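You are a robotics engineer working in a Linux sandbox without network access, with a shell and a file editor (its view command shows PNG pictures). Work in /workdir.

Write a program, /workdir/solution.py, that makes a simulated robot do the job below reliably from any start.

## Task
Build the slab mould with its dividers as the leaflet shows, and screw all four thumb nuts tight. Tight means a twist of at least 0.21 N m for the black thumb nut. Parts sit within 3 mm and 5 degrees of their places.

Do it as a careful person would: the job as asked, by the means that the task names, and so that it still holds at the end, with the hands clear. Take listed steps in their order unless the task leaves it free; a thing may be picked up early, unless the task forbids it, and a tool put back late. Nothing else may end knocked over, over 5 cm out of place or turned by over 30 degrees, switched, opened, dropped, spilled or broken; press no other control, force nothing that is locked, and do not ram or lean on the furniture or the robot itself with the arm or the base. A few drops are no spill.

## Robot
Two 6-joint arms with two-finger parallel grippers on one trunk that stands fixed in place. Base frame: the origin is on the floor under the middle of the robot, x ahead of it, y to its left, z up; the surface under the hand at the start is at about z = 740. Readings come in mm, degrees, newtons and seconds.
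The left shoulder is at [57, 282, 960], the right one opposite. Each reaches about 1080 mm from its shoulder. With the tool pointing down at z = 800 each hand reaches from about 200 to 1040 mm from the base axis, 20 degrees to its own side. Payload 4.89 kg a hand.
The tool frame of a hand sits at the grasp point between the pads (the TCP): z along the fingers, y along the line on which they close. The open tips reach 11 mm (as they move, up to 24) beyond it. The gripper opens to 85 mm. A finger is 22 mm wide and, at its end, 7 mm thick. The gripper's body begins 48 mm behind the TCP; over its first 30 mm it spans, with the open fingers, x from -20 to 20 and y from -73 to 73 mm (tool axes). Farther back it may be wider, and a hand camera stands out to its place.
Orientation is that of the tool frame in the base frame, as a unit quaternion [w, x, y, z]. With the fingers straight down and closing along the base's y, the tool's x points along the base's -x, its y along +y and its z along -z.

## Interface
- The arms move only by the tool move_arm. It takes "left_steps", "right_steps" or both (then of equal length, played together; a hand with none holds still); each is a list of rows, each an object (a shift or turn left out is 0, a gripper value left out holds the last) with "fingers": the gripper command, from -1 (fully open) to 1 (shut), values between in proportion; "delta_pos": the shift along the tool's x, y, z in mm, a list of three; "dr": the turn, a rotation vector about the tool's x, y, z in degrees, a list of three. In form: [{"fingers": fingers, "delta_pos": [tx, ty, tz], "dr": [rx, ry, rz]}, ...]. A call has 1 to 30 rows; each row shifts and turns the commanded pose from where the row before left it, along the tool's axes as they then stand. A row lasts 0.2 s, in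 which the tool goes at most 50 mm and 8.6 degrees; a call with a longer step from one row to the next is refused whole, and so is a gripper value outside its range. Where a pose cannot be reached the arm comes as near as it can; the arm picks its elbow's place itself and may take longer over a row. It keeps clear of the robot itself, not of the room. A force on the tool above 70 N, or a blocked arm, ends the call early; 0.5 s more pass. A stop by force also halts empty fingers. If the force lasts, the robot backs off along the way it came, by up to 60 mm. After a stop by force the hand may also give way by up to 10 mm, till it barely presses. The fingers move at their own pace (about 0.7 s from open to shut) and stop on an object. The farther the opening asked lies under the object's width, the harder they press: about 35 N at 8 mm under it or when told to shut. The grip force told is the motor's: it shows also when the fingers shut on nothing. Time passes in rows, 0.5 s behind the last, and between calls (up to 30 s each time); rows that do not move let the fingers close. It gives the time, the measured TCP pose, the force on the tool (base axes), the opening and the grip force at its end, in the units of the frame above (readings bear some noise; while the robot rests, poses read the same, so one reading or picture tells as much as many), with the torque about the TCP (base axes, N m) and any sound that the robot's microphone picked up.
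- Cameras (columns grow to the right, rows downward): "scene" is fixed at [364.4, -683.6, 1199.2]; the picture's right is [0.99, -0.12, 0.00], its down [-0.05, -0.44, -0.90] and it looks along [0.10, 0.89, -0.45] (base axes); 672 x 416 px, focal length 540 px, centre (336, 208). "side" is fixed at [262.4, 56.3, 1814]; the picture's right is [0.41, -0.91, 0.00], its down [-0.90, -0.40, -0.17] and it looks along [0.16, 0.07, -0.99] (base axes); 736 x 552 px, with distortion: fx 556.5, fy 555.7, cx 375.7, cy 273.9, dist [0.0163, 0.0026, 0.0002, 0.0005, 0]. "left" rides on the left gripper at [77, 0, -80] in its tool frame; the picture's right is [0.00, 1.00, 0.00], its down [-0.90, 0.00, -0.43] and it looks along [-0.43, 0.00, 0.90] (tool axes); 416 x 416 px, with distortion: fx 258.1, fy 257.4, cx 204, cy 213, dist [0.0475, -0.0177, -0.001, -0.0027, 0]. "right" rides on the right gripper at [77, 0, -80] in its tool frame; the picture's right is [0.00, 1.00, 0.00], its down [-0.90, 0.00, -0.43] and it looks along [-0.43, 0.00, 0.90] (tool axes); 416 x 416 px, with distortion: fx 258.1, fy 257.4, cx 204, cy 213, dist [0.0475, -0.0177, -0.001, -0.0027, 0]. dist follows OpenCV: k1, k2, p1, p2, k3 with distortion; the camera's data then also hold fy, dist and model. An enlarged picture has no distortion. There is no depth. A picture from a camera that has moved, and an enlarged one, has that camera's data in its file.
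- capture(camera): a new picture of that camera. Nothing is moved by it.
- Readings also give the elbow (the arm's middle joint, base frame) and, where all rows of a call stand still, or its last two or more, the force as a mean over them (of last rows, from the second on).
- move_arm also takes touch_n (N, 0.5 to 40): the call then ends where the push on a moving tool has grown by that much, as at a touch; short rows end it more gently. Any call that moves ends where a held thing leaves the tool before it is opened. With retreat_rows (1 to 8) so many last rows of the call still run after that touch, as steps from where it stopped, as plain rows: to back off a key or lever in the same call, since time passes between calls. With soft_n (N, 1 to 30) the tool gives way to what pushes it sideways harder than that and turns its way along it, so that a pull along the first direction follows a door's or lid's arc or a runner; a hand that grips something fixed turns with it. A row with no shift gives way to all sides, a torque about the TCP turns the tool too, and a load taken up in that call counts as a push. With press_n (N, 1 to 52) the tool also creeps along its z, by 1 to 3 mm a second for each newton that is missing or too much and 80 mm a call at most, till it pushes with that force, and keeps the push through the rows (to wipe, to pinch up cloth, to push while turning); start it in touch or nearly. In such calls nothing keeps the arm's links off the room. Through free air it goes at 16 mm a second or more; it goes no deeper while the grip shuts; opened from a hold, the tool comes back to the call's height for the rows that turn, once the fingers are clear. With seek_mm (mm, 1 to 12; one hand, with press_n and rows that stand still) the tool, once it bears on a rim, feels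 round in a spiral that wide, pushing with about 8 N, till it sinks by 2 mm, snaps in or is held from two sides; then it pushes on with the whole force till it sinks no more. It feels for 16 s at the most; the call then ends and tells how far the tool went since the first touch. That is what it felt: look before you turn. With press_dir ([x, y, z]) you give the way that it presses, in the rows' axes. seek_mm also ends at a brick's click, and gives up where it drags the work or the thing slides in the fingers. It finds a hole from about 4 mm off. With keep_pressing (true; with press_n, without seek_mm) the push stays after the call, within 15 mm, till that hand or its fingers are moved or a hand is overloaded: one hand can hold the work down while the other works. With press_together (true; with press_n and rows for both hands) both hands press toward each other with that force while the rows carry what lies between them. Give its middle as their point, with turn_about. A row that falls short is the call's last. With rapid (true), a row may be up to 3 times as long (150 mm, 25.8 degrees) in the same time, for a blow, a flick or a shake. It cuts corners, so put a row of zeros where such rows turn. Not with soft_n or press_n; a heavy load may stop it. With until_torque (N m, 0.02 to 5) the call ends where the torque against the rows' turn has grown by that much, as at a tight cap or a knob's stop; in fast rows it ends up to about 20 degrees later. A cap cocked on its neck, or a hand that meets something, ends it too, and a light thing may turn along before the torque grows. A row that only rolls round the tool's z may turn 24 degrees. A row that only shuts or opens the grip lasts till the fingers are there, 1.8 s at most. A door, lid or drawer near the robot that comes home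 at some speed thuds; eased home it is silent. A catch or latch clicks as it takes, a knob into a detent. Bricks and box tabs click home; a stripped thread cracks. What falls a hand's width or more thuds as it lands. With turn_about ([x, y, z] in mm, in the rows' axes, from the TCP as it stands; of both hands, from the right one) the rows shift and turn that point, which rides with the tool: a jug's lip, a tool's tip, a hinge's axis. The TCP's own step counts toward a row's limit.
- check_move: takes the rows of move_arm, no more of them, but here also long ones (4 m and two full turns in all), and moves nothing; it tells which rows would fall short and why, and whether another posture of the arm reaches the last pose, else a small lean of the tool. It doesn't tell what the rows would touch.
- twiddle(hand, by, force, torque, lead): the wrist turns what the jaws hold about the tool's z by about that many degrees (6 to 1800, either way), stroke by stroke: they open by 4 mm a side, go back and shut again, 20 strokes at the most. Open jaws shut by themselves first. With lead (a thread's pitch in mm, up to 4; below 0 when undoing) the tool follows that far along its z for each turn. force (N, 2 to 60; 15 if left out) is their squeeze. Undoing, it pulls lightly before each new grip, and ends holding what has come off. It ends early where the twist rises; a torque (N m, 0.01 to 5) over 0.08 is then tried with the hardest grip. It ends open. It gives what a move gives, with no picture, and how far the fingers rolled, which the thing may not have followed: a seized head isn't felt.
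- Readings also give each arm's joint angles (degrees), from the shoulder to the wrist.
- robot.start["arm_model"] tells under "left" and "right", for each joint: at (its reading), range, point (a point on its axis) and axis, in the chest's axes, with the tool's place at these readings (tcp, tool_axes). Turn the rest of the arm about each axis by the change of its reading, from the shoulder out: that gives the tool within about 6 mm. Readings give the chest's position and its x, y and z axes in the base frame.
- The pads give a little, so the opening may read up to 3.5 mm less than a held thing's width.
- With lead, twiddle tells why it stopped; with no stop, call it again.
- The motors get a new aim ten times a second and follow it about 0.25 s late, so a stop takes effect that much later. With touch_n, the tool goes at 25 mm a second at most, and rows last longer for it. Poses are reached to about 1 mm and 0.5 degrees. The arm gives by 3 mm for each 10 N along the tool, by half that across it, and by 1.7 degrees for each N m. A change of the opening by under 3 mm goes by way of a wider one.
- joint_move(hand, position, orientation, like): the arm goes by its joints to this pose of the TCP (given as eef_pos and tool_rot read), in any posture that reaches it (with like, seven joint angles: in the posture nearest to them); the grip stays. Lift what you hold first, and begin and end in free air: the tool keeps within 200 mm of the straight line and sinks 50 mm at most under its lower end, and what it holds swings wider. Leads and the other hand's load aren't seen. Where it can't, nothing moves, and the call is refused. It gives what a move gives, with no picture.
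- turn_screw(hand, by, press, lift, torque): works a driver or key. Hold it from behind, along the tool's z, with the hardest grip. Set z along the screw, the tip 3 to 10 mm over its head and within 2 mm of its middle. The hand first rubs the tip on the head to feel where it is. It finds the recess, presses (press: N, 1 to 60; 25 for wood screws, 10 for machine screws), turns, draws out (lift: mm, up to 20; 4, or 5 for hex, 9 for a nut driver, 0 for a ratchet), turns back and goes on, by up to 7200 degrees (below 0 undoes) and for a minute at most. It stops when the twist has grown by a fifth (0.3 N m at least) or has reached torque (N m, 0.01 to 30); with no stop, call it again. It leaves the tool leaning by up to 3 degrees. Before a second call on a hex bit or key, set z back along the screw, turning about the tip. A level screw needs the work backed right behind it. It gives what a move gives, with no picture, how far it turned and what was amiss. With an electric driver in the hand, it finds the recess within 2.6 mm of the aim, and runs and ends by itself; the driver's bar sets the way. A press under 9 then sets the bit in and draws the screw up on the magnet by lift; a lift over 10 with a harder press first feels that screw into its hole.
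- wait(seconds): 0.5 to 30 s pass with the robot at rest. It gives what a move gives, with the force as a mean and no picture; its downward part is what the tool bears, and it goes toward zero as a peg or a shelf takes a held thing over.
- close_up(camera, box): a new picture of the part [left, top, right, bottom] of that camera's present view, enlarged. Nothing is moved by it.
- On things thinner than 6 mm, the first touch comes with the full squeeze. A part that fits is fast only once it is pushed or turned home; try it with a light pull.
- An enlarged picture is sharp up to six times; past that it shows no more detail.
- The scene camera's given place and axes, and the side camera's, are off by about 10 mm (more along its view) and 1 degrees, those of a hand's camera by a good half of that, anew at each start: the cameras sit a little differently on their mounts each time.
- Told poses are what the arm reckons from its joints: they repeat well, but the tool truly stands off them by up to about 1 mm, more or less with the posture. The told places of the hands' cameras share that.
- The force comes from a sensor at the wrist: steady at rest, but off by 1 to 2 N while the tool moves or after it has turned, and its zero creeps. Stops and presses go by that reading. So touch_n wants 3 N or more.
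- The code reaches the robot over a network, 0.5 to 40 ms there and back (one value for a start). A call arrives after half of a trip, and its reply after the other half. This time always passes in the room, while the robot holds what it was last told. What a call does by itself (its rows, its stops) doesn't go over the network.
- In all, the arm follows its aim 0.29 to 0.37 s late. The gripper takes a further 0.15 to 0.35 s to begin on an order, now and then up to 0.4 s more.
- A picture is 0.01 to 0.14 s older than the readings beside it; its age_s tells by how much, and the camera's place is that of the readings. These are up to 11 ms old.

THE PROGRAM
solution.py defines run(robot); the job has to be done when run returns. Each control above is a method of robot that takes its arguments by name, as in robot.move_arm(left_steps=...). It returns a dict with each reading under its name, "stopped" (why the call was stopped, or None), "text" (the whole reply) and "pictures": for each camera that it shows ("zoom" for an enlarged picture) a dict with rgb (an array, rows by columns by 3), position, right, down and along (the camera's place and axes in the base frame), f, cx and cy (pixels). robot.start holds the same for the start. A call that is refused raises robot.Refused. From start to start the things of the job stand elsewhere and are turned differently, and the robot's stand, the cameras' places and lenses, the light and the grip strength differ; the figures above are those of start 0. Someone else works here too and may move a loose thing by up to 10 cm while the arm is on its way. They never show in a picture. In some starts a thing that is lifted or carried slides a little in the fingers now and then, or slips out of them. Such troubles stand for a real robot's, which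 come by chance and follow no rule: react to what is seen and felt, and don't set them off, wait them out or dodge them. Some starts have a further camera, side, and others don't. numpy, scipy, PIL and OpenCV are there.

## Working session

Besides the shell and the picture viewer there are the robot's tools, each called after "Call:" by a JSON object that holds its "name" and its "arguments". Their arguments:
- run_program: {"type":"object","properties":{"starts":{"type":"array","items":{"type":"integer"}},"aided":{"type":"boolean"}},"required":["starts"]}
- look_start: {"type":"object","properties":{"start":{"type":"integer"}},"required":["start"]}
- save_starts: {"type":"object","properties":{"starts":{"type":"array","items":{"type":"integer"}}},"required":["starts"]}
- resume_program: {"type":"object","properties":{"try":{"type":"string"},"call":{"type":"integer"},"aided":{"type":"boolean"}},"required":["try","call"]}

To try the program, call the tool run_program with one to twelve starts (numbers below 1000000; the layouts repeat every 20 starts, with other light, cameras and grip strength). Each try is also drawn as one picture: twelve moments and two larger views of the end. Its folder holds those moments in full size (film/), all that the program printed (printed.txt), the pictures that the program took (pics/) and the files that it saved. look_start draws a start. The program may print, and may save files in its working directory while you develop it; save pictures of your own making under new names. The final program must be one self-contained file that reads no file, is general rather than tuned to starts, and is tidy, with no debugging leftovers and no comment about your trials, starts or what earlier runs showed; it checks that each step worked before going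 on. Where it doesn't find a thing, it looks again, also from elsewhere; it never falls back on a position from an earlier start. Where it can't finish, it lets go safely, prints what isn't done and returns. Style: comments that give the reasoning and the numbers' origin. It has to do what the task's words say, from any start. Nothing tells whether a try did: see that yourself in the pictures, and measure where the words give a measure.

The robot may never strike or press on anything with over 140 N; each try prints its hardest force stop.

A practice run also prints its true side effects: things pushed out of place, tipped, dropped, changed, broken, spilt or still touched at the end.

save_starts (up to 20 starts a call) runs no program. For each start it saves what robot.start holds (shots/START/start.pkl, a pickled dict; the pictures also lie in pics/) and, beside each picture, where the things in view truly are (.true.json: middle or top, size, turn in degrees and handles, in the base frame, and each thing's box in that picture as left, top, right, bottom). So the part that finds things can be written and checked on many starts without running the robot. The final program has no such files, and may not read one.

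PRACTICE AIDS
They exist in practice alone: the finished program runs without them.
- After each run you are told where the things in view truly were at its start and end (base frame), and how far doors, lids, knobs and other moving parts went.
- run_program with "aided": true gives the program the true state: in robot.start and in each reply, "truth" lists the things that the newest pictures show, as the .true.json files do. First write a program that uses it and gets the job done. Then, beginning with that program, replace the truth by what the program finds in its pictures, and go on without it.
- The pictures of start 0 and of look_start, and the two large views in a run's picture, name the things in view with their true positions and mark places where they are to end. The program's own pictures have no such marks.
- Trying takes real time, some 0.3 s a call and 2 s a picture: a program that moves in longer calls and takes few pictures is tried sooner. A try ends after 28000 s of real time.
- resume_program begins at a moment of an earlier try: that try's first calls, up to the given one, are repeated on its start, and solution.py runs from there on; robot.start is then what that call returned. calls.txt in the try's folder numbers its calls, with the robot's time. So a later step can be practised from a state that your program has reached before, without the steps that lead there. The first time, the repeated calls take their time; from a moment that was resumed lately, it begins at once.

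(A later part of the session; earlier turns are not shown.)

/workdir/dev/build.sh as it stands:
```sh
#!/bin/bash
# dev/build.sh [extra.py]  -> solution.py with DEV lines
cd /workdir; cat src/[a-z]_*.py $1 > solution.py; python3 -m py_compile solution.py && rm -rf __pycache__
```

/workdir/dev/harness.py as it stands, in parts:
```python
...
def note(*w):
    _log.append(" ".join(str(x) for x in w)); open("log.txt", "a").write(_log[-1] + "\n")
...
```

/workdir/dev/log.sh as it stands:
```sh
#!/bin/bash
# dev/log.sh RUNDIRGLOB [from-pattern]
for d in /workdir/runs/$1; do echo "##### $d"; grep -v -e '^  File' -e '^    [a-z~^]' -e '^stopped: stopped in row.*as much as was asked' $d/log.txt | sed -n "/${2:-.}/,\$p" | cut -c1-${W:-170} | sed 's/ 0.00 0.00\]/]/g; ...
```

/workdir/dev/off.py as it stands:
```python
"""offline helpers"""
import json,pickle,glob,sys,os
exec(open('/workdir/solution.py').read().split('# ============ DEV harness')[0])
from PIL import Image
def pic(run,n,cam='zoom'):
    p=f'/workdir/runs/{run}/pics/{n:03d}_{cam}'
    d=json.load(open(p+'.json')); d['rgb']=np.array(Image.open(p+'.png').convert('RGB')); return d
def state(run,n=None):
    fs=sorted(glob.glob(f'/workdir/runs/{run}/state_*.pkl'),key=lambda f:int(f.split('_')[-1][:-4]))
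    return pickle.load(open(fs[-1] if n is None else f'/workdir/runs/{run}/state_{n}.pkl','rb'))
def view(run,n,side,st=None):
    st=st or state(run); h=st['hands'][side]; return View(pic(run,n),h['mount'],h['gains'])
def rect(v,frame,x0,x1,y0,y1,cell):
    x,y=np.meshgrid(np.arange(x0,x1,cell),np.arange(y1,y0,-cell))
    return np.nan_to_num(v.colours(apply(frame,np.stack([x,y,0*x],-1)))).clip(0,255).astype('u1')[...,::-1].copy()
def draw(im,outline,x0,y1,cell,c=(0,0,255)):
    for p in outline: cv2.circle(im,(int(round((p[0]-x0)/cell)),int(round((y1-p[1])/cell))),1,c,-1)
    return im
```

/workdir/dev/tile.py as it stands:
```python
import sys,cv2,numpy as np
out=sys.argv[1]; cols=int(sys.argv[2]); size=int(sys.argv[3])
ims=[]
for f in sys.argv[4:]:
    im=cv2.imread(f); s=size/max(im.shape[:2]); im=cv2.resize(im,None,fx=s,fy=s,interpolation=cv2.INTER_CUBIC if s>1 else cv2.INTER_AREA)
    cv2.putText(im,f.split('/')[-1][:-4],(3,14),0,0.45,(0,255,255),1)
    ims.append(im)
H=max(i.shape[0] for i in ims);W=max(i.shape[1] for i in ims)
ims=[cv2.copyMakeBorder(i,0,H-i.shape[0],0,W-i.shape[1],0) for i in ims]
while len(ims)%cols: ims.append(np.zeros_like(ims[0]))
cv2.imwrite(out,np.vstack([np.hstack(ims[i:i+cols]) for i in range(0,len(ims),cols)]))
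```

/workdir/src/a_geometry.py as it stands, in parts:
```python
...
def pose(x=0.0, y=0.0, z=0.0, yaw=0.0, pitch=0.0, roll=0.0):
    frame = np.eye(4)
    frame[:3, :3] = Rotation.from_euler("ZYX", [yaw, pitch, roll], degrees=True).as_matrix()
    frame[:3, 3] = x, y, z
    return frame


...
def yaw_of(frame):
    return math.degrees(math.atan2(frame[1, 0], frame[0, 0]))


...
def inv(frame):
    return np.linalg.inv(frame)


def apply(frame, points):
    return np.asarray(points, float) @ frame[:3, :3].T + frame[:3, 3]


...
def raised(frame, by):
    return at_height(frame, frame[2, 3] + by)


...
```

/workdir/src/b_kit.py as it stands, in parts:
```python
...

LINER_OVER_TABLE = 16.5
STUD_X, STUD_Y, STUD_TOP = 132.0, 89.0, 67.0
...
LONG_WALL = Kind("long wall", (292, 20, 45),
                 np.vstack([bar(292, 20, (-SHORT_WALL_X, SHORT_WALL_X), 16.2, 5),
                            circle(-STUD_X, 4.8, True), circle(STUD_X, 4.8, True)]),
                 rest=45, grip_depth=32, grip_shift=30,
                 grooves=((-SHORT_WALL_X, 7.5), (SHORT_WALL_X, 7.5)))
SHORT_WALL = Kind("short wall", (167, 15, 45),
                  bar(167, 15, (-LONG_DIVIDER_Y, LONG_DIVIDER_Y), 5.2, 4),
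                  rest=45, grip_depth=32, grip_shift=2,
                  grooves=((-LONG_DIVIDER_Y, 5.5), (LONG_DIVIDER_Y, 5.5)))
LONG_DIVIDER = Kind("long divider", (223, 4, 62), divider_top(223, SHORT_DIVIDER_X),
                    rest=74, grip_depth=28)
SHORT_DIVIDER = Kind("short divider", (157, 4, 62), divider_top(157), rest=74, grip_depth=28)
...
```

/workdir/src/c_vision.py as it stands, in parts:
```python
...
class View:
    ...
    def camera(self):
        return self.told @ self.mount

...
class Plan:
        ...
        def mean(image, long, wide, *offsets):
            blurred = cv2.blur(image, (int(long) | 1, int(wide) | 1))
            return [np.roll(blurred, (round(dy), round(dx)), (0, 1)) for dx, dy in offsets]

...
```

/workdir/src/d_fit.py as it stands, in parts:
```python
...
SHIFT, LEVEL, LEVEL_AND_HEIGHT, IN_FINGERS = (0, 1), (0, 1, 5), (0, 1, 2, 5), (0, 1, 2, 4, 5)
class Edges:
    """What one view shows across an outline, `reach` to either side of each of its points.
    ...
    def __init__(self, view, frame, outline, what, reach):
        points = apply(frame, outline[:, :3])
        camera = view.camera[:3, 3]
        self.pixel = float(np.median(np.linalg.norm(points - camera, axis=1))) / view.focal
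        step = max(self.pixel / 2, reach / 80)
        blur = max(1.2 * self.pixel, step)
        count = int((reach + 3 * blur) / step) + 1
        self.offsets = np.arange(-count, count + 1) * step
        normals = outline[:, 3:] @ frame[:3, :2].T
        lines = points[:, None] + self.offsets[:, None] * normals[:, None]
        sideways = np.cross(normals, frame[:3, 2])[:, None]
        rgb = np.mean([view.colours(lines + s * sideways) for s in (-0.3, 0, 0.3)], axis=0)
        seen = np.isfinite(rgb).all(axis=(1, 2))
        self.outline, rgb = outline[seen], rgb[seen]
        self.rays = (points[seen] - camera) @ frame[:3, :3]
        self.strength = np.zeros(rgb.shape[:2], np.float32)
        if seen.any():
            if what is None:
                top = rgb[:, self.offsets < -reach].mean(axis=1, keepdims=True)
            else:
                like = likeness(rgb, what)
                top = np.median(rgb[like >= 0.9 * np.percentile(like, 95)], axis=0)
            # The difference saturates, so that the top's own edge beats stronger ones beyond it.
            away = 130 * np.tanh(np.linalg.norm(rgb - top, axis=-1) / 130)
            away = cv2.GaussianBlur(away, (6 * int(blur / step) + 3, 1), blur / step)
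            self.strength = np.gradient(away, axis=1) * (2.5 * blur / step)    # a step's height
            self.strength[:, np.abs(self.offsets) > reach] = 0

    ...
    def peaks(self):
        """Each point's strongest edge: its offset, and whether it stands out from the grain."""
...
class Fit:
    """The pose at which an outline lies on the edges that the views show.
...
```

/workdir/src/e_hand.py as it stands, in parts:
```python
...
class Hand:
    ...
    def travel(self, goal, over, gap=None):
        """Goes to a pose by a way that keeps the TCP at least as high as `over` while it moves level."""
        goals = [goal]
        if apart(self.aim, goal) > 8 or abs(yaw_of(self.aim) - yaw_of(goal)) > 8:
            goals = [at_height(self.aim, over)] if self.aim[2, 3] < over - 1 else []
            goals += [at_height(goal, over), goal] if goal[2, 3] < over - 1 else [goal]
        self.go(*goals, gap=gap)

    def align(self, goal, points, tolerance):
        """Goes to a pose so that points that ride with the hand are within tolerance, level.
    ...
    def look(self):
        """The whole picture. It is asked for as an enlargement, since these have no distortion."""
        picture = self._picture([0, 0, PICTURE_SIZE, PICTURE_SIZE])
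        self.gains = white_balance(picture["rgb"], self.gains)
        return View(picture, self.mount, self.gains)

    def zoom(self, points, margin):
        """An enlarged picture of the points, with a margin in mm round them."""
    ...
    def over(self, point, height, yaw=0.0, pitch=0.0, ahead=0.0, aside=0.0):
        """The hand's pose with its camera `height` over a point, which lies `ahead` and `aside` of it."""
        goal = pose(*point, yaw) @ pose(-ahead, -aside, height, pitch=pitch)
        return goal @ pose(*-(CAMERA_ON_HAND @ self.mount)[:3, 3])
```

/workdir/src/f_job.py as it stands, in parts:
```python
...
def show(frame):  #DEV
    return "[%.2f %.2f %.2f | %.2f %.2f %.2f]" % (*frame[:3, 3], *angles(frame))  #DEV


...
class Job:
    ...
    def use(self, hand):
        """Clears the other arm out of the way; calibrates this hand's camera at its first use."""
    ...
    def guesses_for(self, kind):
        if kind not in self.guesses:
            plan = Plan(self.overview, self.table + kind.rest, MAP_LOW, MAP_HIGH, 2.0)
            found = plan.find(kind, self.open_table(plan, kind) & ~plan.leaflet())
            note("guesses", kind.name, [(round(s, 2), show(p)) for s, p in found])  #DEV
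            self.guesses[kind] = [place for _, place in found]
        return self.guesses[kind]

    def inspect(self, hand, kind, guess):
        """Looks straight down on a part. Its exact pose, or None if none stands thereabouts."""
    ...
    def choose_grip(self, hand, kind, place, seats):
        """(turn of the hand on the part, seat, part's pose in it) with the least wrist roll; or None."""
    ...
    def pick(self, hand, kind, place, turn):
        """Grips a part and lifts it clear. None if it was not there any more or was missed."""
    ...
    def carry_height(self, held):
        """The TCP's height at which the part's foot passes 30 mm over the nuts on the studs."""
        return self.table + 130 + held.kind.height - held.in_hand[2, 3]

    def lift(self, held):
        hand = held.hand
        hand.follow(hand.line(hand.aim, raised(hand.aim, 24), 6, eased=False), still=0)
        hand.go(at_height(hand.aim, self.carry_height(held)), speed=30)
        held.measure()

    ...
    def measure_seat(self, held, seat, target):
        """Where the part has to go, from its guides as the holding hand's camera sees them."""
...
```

```bash
cd /workdir && W=700 dev/log.sh '013_start*' gripped
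```

```text
##### /workdir/runs/013_start0
  gripped [552.35 571.55 784.37 | 15.36] al 1.00 ac 1.00 g -0.18 in hand [30.09 -0.35 7.92 | -0.25 0.13 -0.10]
  loose [30.17 -0.17 6.59 | -0.22 0.21 -0.10]
  held change [-0.05 -0.11 0.54 | -0.08 -0.44 -0.00] 1.00 1.00 gap 19.9
   stud score 0.83 contrast 0.93 spread 2.7
  guide off [-0.9  0.8  0. ]
   stud score 0.78 contrast 0.88 spread 2.2
  guide off [-1.5   0.61  0.  ]
  span -0.6 turn -0.04
  held change [0.20 -0.18 1.84 | -0.35 -2.02 0.01] 1.00 0.90 gap 19.9
missed by [-0.53 -0.35 -1.88 | -0.21 -0.03 -0.10]
tare [0.65 -0.70 71.52 | 0.36 -0.03 0.39] [0. 0. 0.] [0. 0. 0.] raw [ 0.9 -4.4  0.5] [0.5  0.07 0.1 ]
fd [0.64 -0.31 69.92 | 0.36 -0.03 0.39] [ 4.6  0.9 -1.7] [-0.08  0.56 -0.11] raw [ 0.   0.2 -1.2] [-0.06  0.   -0.01]
rest [0.64 -0.31 70.02 | 0.36 -0.03 0.39] [ 4.4  1.2 -1.6] [-0.11  0.54 -0.1 ] raw [-0.3  0.  -1.1] [-0.04 -0.03  0.  ]
d2 [0.34 -0.32 66.92 | 0.36 -0.35 0.39] [2.9 1.2 1.8] [-0.15  0.38 -0.06] raw [-0.3 -1.5  2.3] [ 0.12 -0.08  0.04]
d4 [-0.08 0.17 64.52 | 0.19 -0.51 0.39] [3.5 1.1 2.1] [-0.18  0.33 -0.14] raw [-0.1 -0.9  2.6] [ 0.17 -0.1  -0.04]
d7 [-0.28 0.16 62.22 | 0.36 -0.51 0.39] [3.  0.5 2.2] [-0.09  0.33 -0.11] raw [ 0.5 -1.4  2.7] [ 0.17 -0.02 -0.01]
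x1 [-0.18 0.16 62.12 | 0.36 -0.35 0.39] [1.4 1.  2.9] [-0.07  0.38 -0.13] raw [-0.1 -3.   3.4] [ 0.12  0.01 -0.03]
x2 [-0.08 0.17 62.02 | 0.19 -0.19 0.39] [-1.1  1.3  2.7] [-0.1   0.4  -0.08] raw [-0.4 -5.5  3.2] [ 0.1  -0.02  0.02]
x3 [0.82 -0.12 61.62 | 0.36 -0.03 0.39] [-1.4  1.   2.4] [-0.09  0.61 -0.03] raw [-0.1 -5.8  2.9] [-0.11 -0.01  0.07]
back [0.32 -0.13 61.12 | 0.36 -0.19 0.39] [ 4.7  1.2 -0.5] [-0.12  0.54 -0.1 ] raw [-0.3  0.3  0. ] [-0.04 -0.04  0.  ]
x-1 [-0.59 0.15 60.82 | 0.36 -0.27 0.47] [ 5.4  1.7 -0.6] [-0.17  0.49 -0.08] raw [-0.7  1.   0. ] [ 0.01 -0.09  0.02]
back [0.12 -0.03 60.82 | 0.36 -0.27 0.47] [ 3.4  1.3 -0.9] [-0.16  0.68 -0.08] raw [-0.4 -1.  -0.4] [-0.18 -0.08  0.03]
y1 [0.50 0.67 61.02 | 0.36 -0.19 0.39] [ 5.1  0.6 -1.2] [-0.06  0.57 -0.04] raw [ 0.3  0.7 -0.7] [-0.07  0.02  0.06]
y2 [0.49 1.67 60.72 | 0.60 -0.11 -0.02] [ 4.3 -2.4  0.1] [-0.21  0.58  0.18] raw [ 3.3 -0.1  0.6] [-0.08 -0.14  0.28]
back [0.11 0.57 60.92 | 0.11 -0.11 0.31] [ 4.7  0.5 -0.8] [-0.08  0.7  -0.06] raw [ 0.5  0.3 -0.3] [-0.2   0.    0.04]
y-1 [0.32 -0.53 60.42 | 0.11 -0.11 0.31] [ 5.2  1.  -1.4] [-0.1   0.66 -0.11] raw [ 0.   0.8 -0.9] [-0.16 -0.02 -0.01]
y-2 [0.04 -1.43 60.72 | 0.03 -0.11 0.31] [ 4.9  1.7 -1.1] [-0.09  0.63 -0.13] raw [-0.7  0.5 -0.6] [-0.13 -0.01 -0.03]
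back [-0.09 0.06 61.12 | 0.12 0.06 0.30] [ 5.1  0.8 -1.5] [-0.05  0.64 -0.09] raw [ 0.2  0.7 -1. ] [-0.14  0.03  0.01]
time: 193.3
left_eef_pos: [612.1, 131.4, 853.5]
left_tool_rot: [-0.002, -0.702, 0.713, 0.003]
left_force: [0.2, 0.7, -1.0]
left_mean force: [0.02, 0.8, -0.67]
left_wrist_torque: [-0.14, 0.03, 0.01]
left_finger_gap: 19.9
left_grip_force: 34.4
left_joint angles: [15.2, 28.0, 0.0, 99.6, 127.2, 90.1, 104.3]
left_elbow: [249.9, 360.9, 1335.0]
right_eef_pos: [419.7, -520.3, 1038.7]
right_tool_rot: [0.0, -0.001, 1.0, 0.001]
right_force: [0.1, 0.0, 0.2]
right_mean force: [0.08, -0.16, -0.09]
right_wrist_torque: [-0.02, 0.01, -0.01]
right_finger_gap: 85.3
right_grip_force: 0.0
right_joint angles: [-36.7, -18.5, 0.0, 120.6, 102.1, 89.9, -36.8]
right_elbow: [-43.9, -334.0, 1363.1]
left joints allow a turn about the tool's z of: [280.0, -70.0]
chest position: [0.1, -0.0, 959.9]
chest axes: [[1.0, 0.0, 0.0], [0.0, 1.0, 0.0], [0.0, 0.0, 1.0]]
fd [-0.20 0.16 57.32 | 0.19 -0.43 0.31] [ 3.5  1.4 -2.2] [-0.14  0.52 -0.1 ] raw [-0.5 -0.9 -1.7] [-0.02 -0.06  0.  ]
time: 195.2
left_eef_pos: [612.0, 131.3, 849.7]
left_tool_rot: [0.001, -0.702, 0.712, 0.006]
left_force: [-0.5, -0.9, -1.7]
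left_wrist_torque: [-0.02, -0.06, 0.0]
left_finger_gap: 19.9
left_grip_force: 34.6
left_joint angles: [15.3, 28.4, 0.0, 99.7, 127.6, 90.3, 104.5]
left_elbow: [253.1, 360.1, 1334.0]
right_eef_pos: [419.7, -520.3, 1038.7]
right_tool_rot: [0.0, -0.001, 1.0, 0.001]
right_force: [0.0, -0.2, -0.1]
right_wrist_torque: [0.02, 0.0, -0.01]
right_finger_gap: 85.3
right_grip_force: 0.2
right_joint angles: [-36.7, -18.5, 0.0, 120.6, 102.1, 89.9, -36.8]
right_elbow: [-43.9, -334.0, 1363.1]
left joints allow a turn about the tool's z of: [280.0, -70.0]
chest position: [0.1, -0.0, 959.9]
chest axes: [[1.0, 0.0, 0.0], [0.0, 1.0, 0.0], [0.0, 0.0, 1.0]]
stopped in row 7 (left hand): the force on the tool changed by as much as was asked; the commanded pose now lies on the row's line, as far al as the tool got
rest [0.01 0.06 57.52 | 0.20 -0.19 0.23] [ 1.5  1.3 -3.2] [-0.19  0.52 -0.08] raw [-0.4 -2.9 -2.7] [-0.02 -0.11  0.02]
wait [0.01 0.06 57.62 | 0.20 -0.19 0.23] [ 1.4  1.5 -3.1] [-0.22  0.52 -0.09] raw [-0.6 -3.  -2.6] [-0.02 -0.14  0.01]
```

```bash
cd /workdir && ls runs/013_start0/pics/*.png | tail -12 | xargs -n1 basename | tr '\n' ' '; python3 dev/tile.py view/a.png 4 416 $(ls runs/013_start0/pics/*zoom.png | tail -8)
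```

```text
162_zoom.png 167_zoom.png 168_zoom.png 169_zoom.png 172_zoom.png 179_zoom.png 182_zoom.png 184_zoom.png 187_zoom.png 188_zoom.png 215_zoom.png 
```

View /workdir/view/a.png

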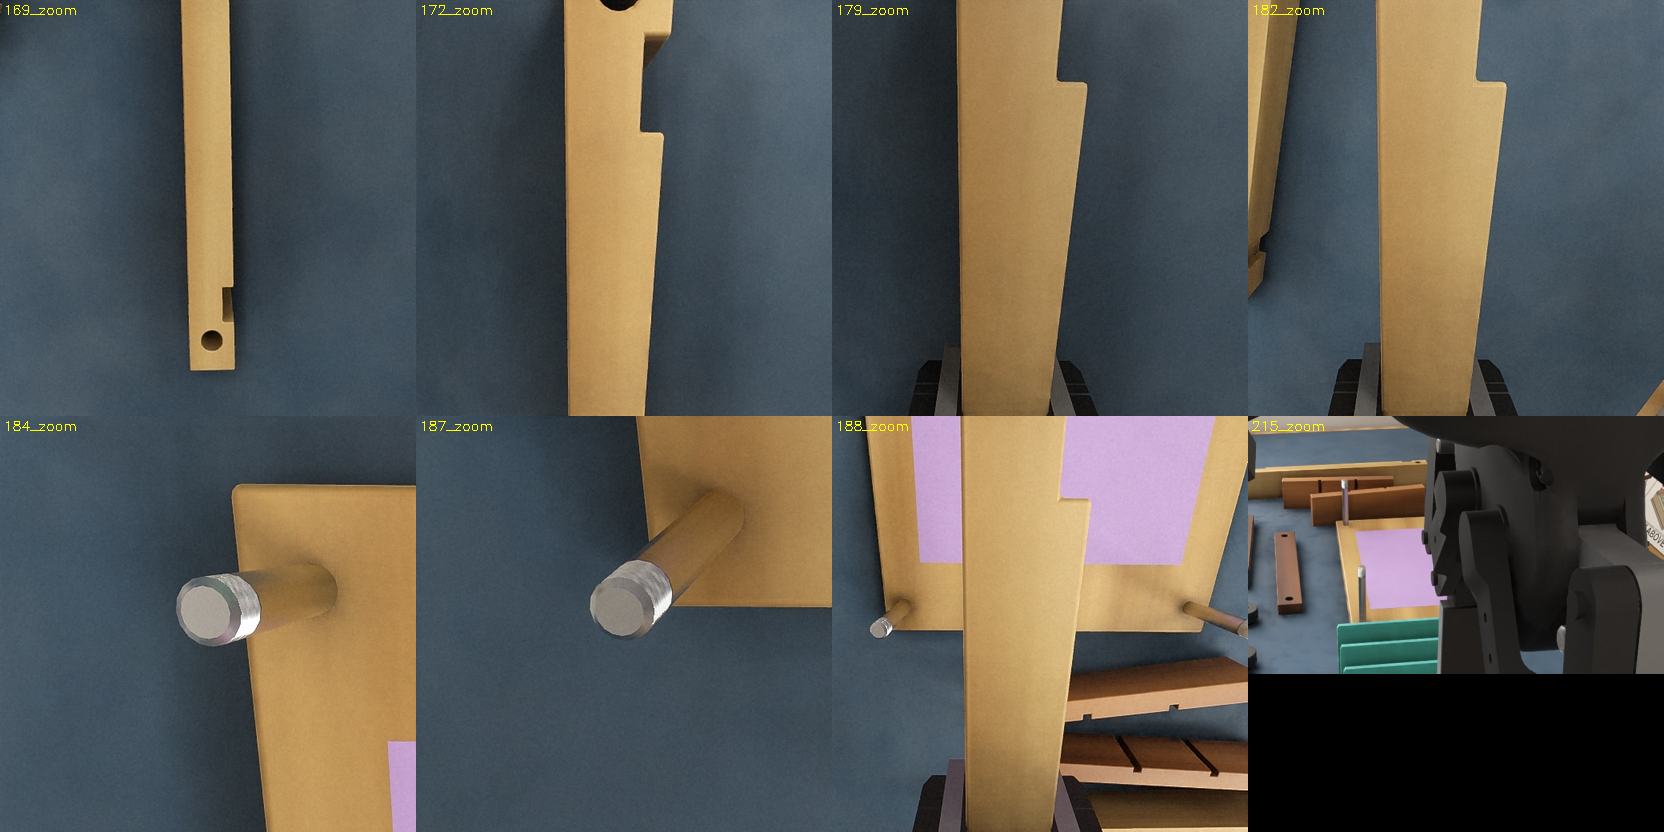

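```bash
cd /workdir && sed -i 's/^LINER_OVER_TABLE = 16.5/LINER_OVER_TABLE = 17.0/; s/^WALL_TOP = 44.5 .*/WALL_TOP = 45.0/' src/b_kit.py && dev/build.sh dev/harness.py && cat > dev/x_side.py <<'E'
import pickle
seats=job.steps[0]; kind=LONG_WALL
guess=job.guesses_for(kind).pop(0); hand=job.use(job.left)
place=job.inspect(hand,kind,guess)
turn,seat,target=job.choose_grip(hand,kind,place,seats)
held=job.pick(hand,kind,place,turn); job.lift(held)
place=job.measure_seat(held,seat,target)
goal=place@inv(held.in_hand); travel=67
start=raised(goal,travel+3)
hand.travel(start,over=job.carry_height(held))
hand.align(start,apply(held.in_hand,[(x*146,0,-45) for x in(-1,1)]),0.3)
note("at",show(inv(goal)@hand.pose))
R=job.right; rec=[]
for sx in (-1,1):
    stud=apply(job.mould,[sx*132,-89,67])
    R.travel(R.over(stud,70,yaw_of(job.mould)-90,-45,ahead=330),over=950,gap=85)
    rec.append((R.look(),R.zoom(stud+[0,0,10],40)))
pickle.dump(dict(views=[[v.__dict__ for v in r] for r in rec],mould=job.mould,wall=hand.pose@held.in_hand,place=place),open("side.pkl","wb"))
E
echo '{"exec":"/workdir/dev/x_side.py","resume":"/workdir/runs/012_start0/state_142.pkl"}' > dev/cfg.json
```

```text
(no output)
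```

Call:
{"name": "resume_program", "arguments": {"try": "012_start0", "call": 142}}

```text
start 0: the program ran to its end; ended at 175 s after 26 calls; force stops 0; side effects: slab side is still touched; picture: runs/014_start0/film.png
truly, at the start (base frame, mm): mould base middle [525.0, 164.0, 782.0], turned -91.0 degrees; long mould wall middle [553.0, 572.0, 762.0], turned 15.0 degrees; short mould wall middle [438.0, 408.0, 762.0], turned -94.0 degrees; long divider middle [478.0, -209.0, 783.0], turned 0.0 degrees; dark batten middle [355.0, 190.0, 747.0], turned 1.0 degrees; long mould wall middle [437.0, 464.0, 762.0], turned 0.0 degrees; short mould wall middle [477.0, 352.0, 762.0], turned 96.0 degrees; long divider middle [478.0, -245.0, 783.0], turned 0.0 degrees; dark batten middle [295.0, 257.0, 747.0], turned 179.0 degrees; short divider middle [478.0, -65.0, 783.0], turned 0.0 degrees; short divider middle [478.0, -101.0, 783.0], turned 0.0 degrees; short divider middle [478.0, -137.0, 783.0], turned 0.0 degrees; short divider middle [478.0, -173.0, 783.0], turned 0.0 degrees; black thumb nut middle [640.0, -114.0, 749.0], turned -38.0 degrees; black thumb nut middle [306.0, 79.0, 749.0], turned -176.0 degrees; black thumb nut middle [337.0, -116.0, 749.0], turned -6.0 degrees
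truly, at the end (base frame, mm): mould base middle [525.0, 164.0, 782.0], turned -91.0 degrees; long mould wall middle [613.0, 162.0, 849.0], turned 89.0 degrees; short mould wall middle [438.0, 408.0, 762.0], turned -94.0 degrees; long divider middle [478.0, -209.0, 783.0], turned 0.0 degrees; dark batten middle [355.0, 190.0, 747.0], turned 1.0 degrees; long mould wall middle [437.0, 464.0, 762.0], turned 0.0 degrees; short mould wall middle [477.0, 352.0, 762.0], turned 96.0 degrees; long divider middle [478.0, -245.0, 783.0], turned 0.0 degrees; dark batten middle [295.0, 257.0, 747.0], turned 179.0 degrees; short divider middle [478.0, -65.0, 783.0], turned 0.0 degrees; short divider middle [478.0, -101.0, 783.0], turned 0.0 degrees; short divider middle [478.0, -137.0, 783.0], turned 0.0 degrees; short divider middle [478.0, -173.0, 783.0], turned 0.0 degrees; black thumb nut middle [640.0, -114.0, 749.0], turned -38.0 degrees; black thumb nut middle [306.0, 79.0, 749.0], turned -176.0 degrees; black thumb nut middle [337.0, -116.0, 749.0], turned -6.0 degrees
ravel
    self.go(*goals, gap=gap)
    ~~~~~~~^^^^^^^^^^^^^^^^^
  File "solution.py", line 626, in go
    raise Trouble(f"the {self.side} arm cannot reach {np.round(goals[-1][:3, 3])}")
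<run_path>.Trouble: the right arm cannot reach [393. 298. 886.]
```

```bash
cd /workdir && W=200 dev/log.sh '014_start*' gripped;  python3 dev/tile.py view/a.png 4 416 $(ls runs/014_start0/pics/*zoom.png | tail -4)
```

```text
##### /workdir/runs/014_start0
  gripped [552.21 571.47 783.87 | 15.36] al 1.00 ac 1.00 g -0.13 in hand [30.62 -0.26 8.24 | -0.11 0.01 -0.01]
  loose [30.69 -0.16 7.47 | -0.10 -0.06 -0.01]
  held change [0.01 -0.05 0.35 | -0.05 -0.27 -0.00] 1.00 1.00 gap 19.9
   stud score 0.83 contrast 0.93 spread 3.1
  guide off [-1.3  0.9  0. ]
   stud score 0.77 contrast 0.89 spread 3.1
  guide off [-1.4  0.3  0. ]
  span -0.1 turn -0.13
  align 1 0.33
at [-0.11 0.13 69.18 | 0.10 -0.15 -0.17]
missed by [45.77 -87.62 45.47 | 0.09 0.23 0.04]
Traceback (most recent call last):
<run_path>.Trouble: the right arm cannot reach [393. 298. 886.]
```

View /workdir/view/a.png

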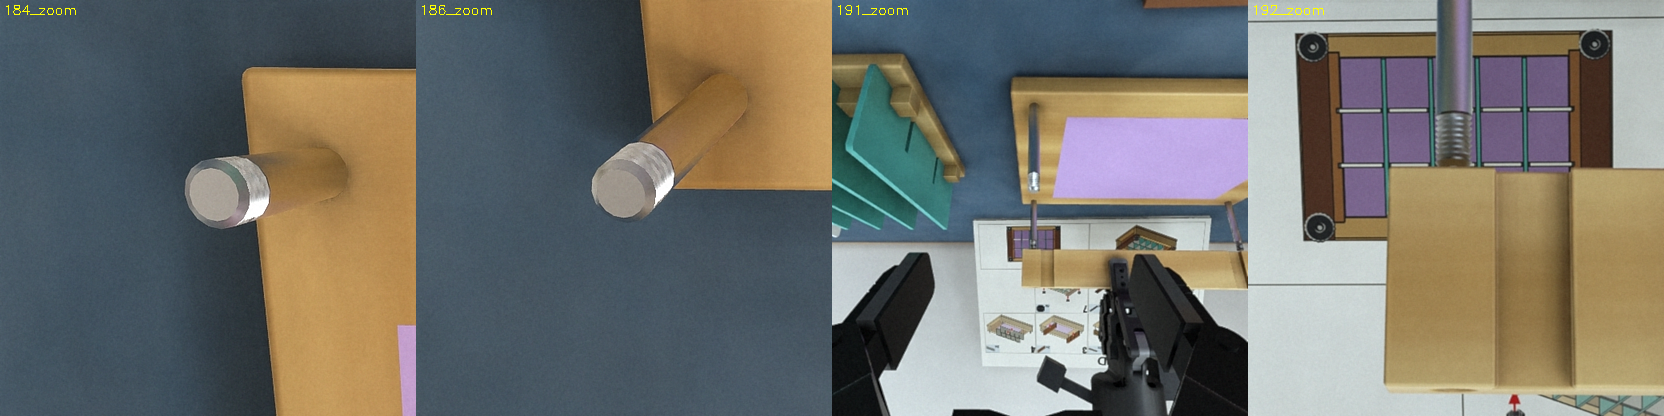

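```bash
cd /workdir && cat > /tmp/t.py <<'E'
exec(open('/workdir/dev/off.py').read())
st=state('012_start0'); M=st['rest']['mould']
v=view('014_start0',192,'right',st)
ims=[]
for y in (-79,-89):
    F=M@pose(-132,y,67)@pose(roll=90)   # x along wall, y up
    im=rect(v,F,-20,30,-25,55,0.1)
    g=im.astype(float)
    for name,(z0,z1) in (("wall low",(4,10)),("wall top",(38,44)),("thread",(-9,-3)),("shank",(-22,-15))):
        p=g[int((55-z1)/.1):int((55-z0)/.1)].mean(0); d=np.linalg.norm(np.gradient(p,axis=0),axis=1)
        pk=[i for i in range(3,len(d)-3) if d[i]==d[i-3:i+4].max() and d[i]>4]
        print(y,name,[(round(-20+.1*i,1),int(d[i])) for i in pk])
    ims.append(im)
cv2.imwrite('/workdir/view/a.png',np.hstack(ims))
E
python3 /tmp/t.py
```

```text
-79 wall low [(-14.9, 25), (-14.4, 22), (-13.6, 17), (8.4, 18), (21.4, 4), (23.5, 9), (24.0, 15), (24.7, 20)]
-79 wall top [(-14.2, 47), (7.7, 5), (8.3, 22), (8.9, 6), (23.8, 17), (24.6, 21)]
-79 thread [(-15.5, 24), (-14.6, 24), (-14.1, 30), (-5.6, 36), (-5.2, 31), (-4.7, 25), (-4.3, 43), (-3.5, 10), (-2.7, 5), (-1.8, 5), (-0.5, 6), (0.1, 6), (1.6, 8), (2.7, 10), (3.5, 6), (4.2, 29), (4.6, 28), (5.2, 29), (5.7, 26), (14.2, 38), (14.6, 34), (15.1, 28), (15.5, 35), (24.0, 35), (24.6, 25), (26.5, 21)]
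-79 shank [(-16.1, 27), (-15.7, 21), (-15.2, 22), (-14.8, 29), (-6.0, 27), (-5.6, 21), (-5.1, 32), (-4.7, 28), (-4.0, 14), (-0.4, 5), (0.4, 7), (2.0, 7), (3.3, 18), (4.0, 29), (4.4, 32), (5.3, 27), (14.1, 30), (14.6, 28), (15.1, 28), (15.5, 27), (24.2, 38), (24.7, 27), (26.7, 21)]
-89 wall low [(-15.1, 28), (-14.7, 25), (-14.0, 17), (8.0, 4), (8.6, 17), (24.2, 8), (24.7, 17), (25.5, 20)]
-89 wall top [(-14.6, 48), (7.9, 5), (8.5, 22), (9.2, 6), (24.6, 18), (25.4, 21)]
-89 thread [(-15.8, 27), (-15.4, 25), (-15.0, 24), (-14.5, 33), (-5.7, 28), (-5.3, 31), (-4.4, 36), (-3.6, 11), (-2.3, 4), (-1.8, 4), (-0.3, 5), (0.1, 5), (1.7, 4), (3.0, 10), (3.6, 4), (4.5, 32), (4.9, 22), (5.4, 37), (5.8, 30), (14.6, 31), (15.1, 31), (16.0, 31), (24.8, 35), (25.3, 25), (27.3, 22)]
-89 shank [(-16.6, 24), (-16.1, 22), (-15.6, 20), (-15.2, 26), (-6.1, 31), (-5.7, 26), (-5.2, 27), (-4.8, 31), (-4.1, 15), (0.5, 6), (2.1, 6), (4.3, 29), (5.2, 33), (5.6, 27), (14.7, 30), (15.6, 33), (16.0, 28), (24.9, 36), (25.4, 26), (27.5, 20)]
```

View /workdir/view/a.png

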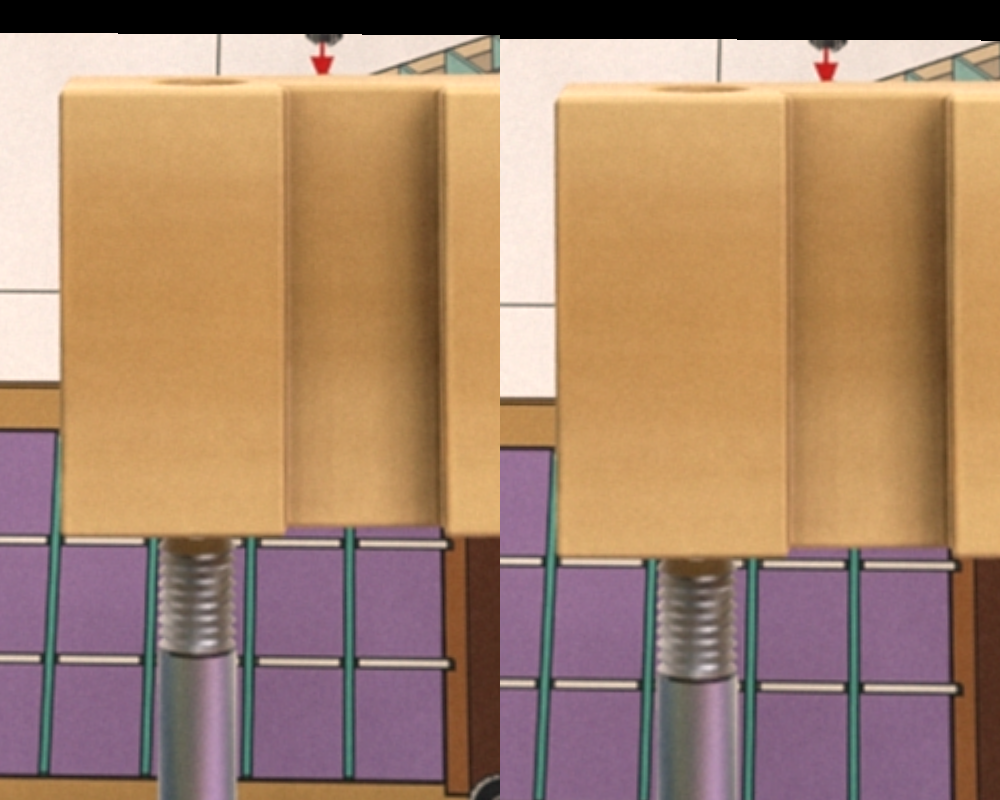

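```bash
cd /workdir; ls runs/012_start2/pics/*zoom.png | tail -40 | xargs -n1 basename | tr '\n' ' ' | sed 's/_zoom.png//g'; python3 dev/tile.py view/a.png 4 416 $(ls runs/012_start2/pics/*zoom.png | tail -20 | sed -n '4,9p;11p;13p;17,20p')
```

```text
335 341 342 343 344 345 349 350 351 353 360 363 365 367 368 386 390 391 392 393 394 397 398 399 401 406 409 411 413 414 436 441 442 443 444 445 447 448 449 451 
```

View /workdir/view/a.png

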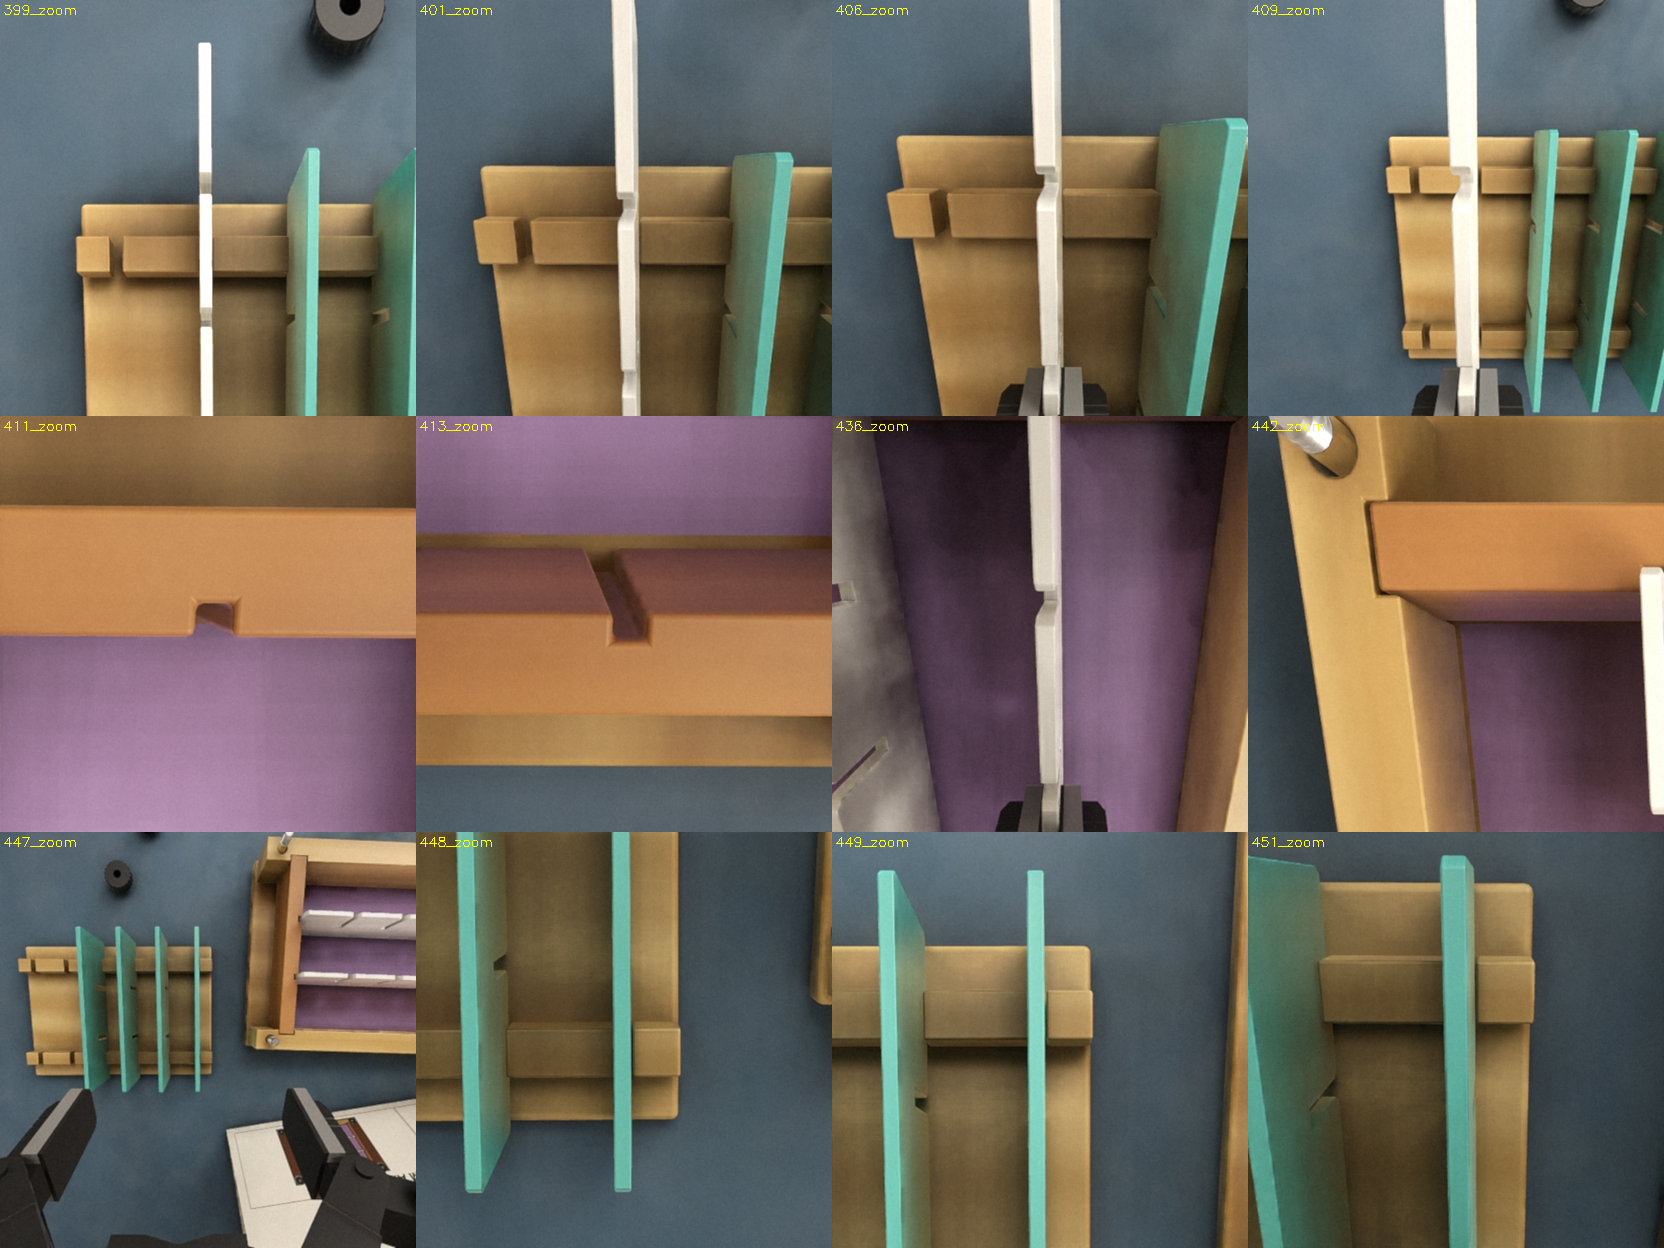

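```bash
cd /workdir && python3 - <<'E'
s=open('src/d_fit.py').read()
s=s.replace('''        seen = np.isfinite(rgb).all(axis=(1, 2))
''','''        seen = np.isfinite(rgb[:, np.abs(self.offsets) < 4 * blur]).all(axis=(1, 2))
''')
s=s.replace("top = rgb[:, self.offsets < -reach].mean(axis=1, keepdims=True)","top = rgb[:, self.offsets < -reach].mean(axis=1, keepdims=True)")
s=s.replace("top = np.median(rgb[like >= 0.9 * np.percentile(like, 95)], axis=0)","top = np.median(np.nan_to_num(rgb[like >= 0.9 * np.percentile(like, 95)]), axis=0)")
s=s.replace("self.strength = np.gradient(away, axis=1) * (2.5 * blur / step)    # a step's height","self.strength = np.nan_to_num(np.gradient(away, axis=1)) * (2.5 * blur / step)     # a step's height")
open('src/d_fit.py','w').write(s)
E
dev/build.sh dev/harness.py; cat >> dev/off.py <<'E'
def resid(views,F,kind,reach=2.0):
    for v in views:
        e=Edges(v,F,kind.outline,kind,reach)
        if not len(e.outline): continue
        o,c=e.peaks(); R=e.outline; out=[]
        keys=sorted({(round(r[0],1),int(r[3])) for r in R if abs(r[3])>0.999})
        for x,n in keys:
            m=(np.abs(R[:,0]-x)<0.06)&(R[:,3]*n>0.999)&c
            if m.sum()>3: out.append(f"{x}{'+' if n>0 else '-'}:{x+n*np.median(o[m]):.2f}")
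        print('  cam',np.round(apply(inv(F),v.camera[:3,3])),' '.join(out))
E
cat > /tmp/t.py <<'E'
exec(open('/workdir/dev/off.py').read())
st=state('012_start2'); z=st['hands']['right']['liner_height']-17+74
V=lambda *n:[view('012_start2',k,'right',st) for k in n]
print('short div');resid(V(448,449,451),pose(665.5,-121.91,z,173.24),SHORT_DIVIDER,3)
print('long div');resid(V(398,399,401,406),pose(647.15,-264.55,z,173.24),LONG_DIVIDER)
M=st['rest']['mould']
print('placed');resid(V(442,443,444,445),M@pose(0,27,62),LONG_DIVIDER)
resid(V(442,443,444,445),M@pose(0,-27,62),LONG_DIVIDER)
print('walls');
for x in (-1,1):
    f=Fit(V(442,443,444,445),M@pose(x*115.5,0,45,90*x),SHORT_WALL.outline,SHORT_WALL,LEVEL,search=3); print(show(inv(M)@f.pose),f.along,f.across); resid(V(442,443,444,445),f.pose,SHORT_WALL)
for y in (-1,1):
    f=Fit(V(442,443,444,445),M@pose(0,y*89,45,90+90*y),LONG_WALL.outline,LONG_WALL,LEVEL,search=3); print(show(inv(M)@f.pose),f.along,f.across); resid(V(442,443,444,445),f.pose,LONG_WALL)
E
python3 /tmp/t.py
```

```text
short div
  cam [  1.  -2. 251.] -78.5-:-77.89
  cam [  1.  -2. 251.] 78.5+:77.81
  cam [ 74.  -6. 122.] 78.5+:78.39
long div
  cam [ -2.  -0. 251.] -111.5-:-111.65 -68.6+:-69.16 -63.4-:-63.40 -24.6+:-25.92 -19.4-:-19.35
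  cam [ -2.  -0. 251.] 19.4+:18.13 24.6-:24.72 63.4+:61.80 68.6-:68.78 111.5+:109.59
  cam [ 75.  -5. 122.] 19.4+:18.17 24.6-:24.17 63.4+:62.24 68.6-:68.43
  cam [74. -5. 82.] 19.4+:19.48 24.6-:24.45 63.4+:62.99 68.6-:68.64
placed
  cam [-69. -27. 268.] -111.5-:-109.60 -68.6+:-66.90
  cam [-69. -27. 268.] 63.4+:64.15 111.5+:111.91
  cam [-69.  27. 268.] -111.5-:-109.55 -68.6+:-66.78
  cam [-69.  27. 268.] 63.4+:64.28 111.5+:112.15
walls
[-115.14 -0.07 45.00 | -90.04 0.00 0.00] 0.6944444444444444 0.9939024390243902
  cam [ -0.  46. 285.] 29.6-:29.74 83.5+:82.45
  cam [ -0.  46. 285.] -83.5-:-83.28 -29.6+:-31.52
[116.20 0.67 45.00 | 90.03 0.00 0.00] 1.0 0.875
  cam [ -0. 185. 285.] -83.5-:-83.11 -29.6+:-30.66
  cam [ -0. 185. 285.] 24.4+:26.24 29.6-:30.32 83.5+:82.73
[0.57 -88.52 45.00 | 0.02 0.00 0.00] 0.96 0.9578544061302682
  cam [-70.  89. 285.] -123.6+:-123.49 -107.4-:-107.24
  cam [-70.  89. 285.] 107.4+:107.30 123.6-:123.53
[0.54 88.78 45.00 | -179.96 0.00 0.00] 0.6538461538461539 0.9809885931558935
  cam [ 70.  89. 285.] 107.4+:107.14 123.6-:123.33
  cam [ 70.  89. 285.] -123.6+:-123.45 -107.4-:-107.17
```

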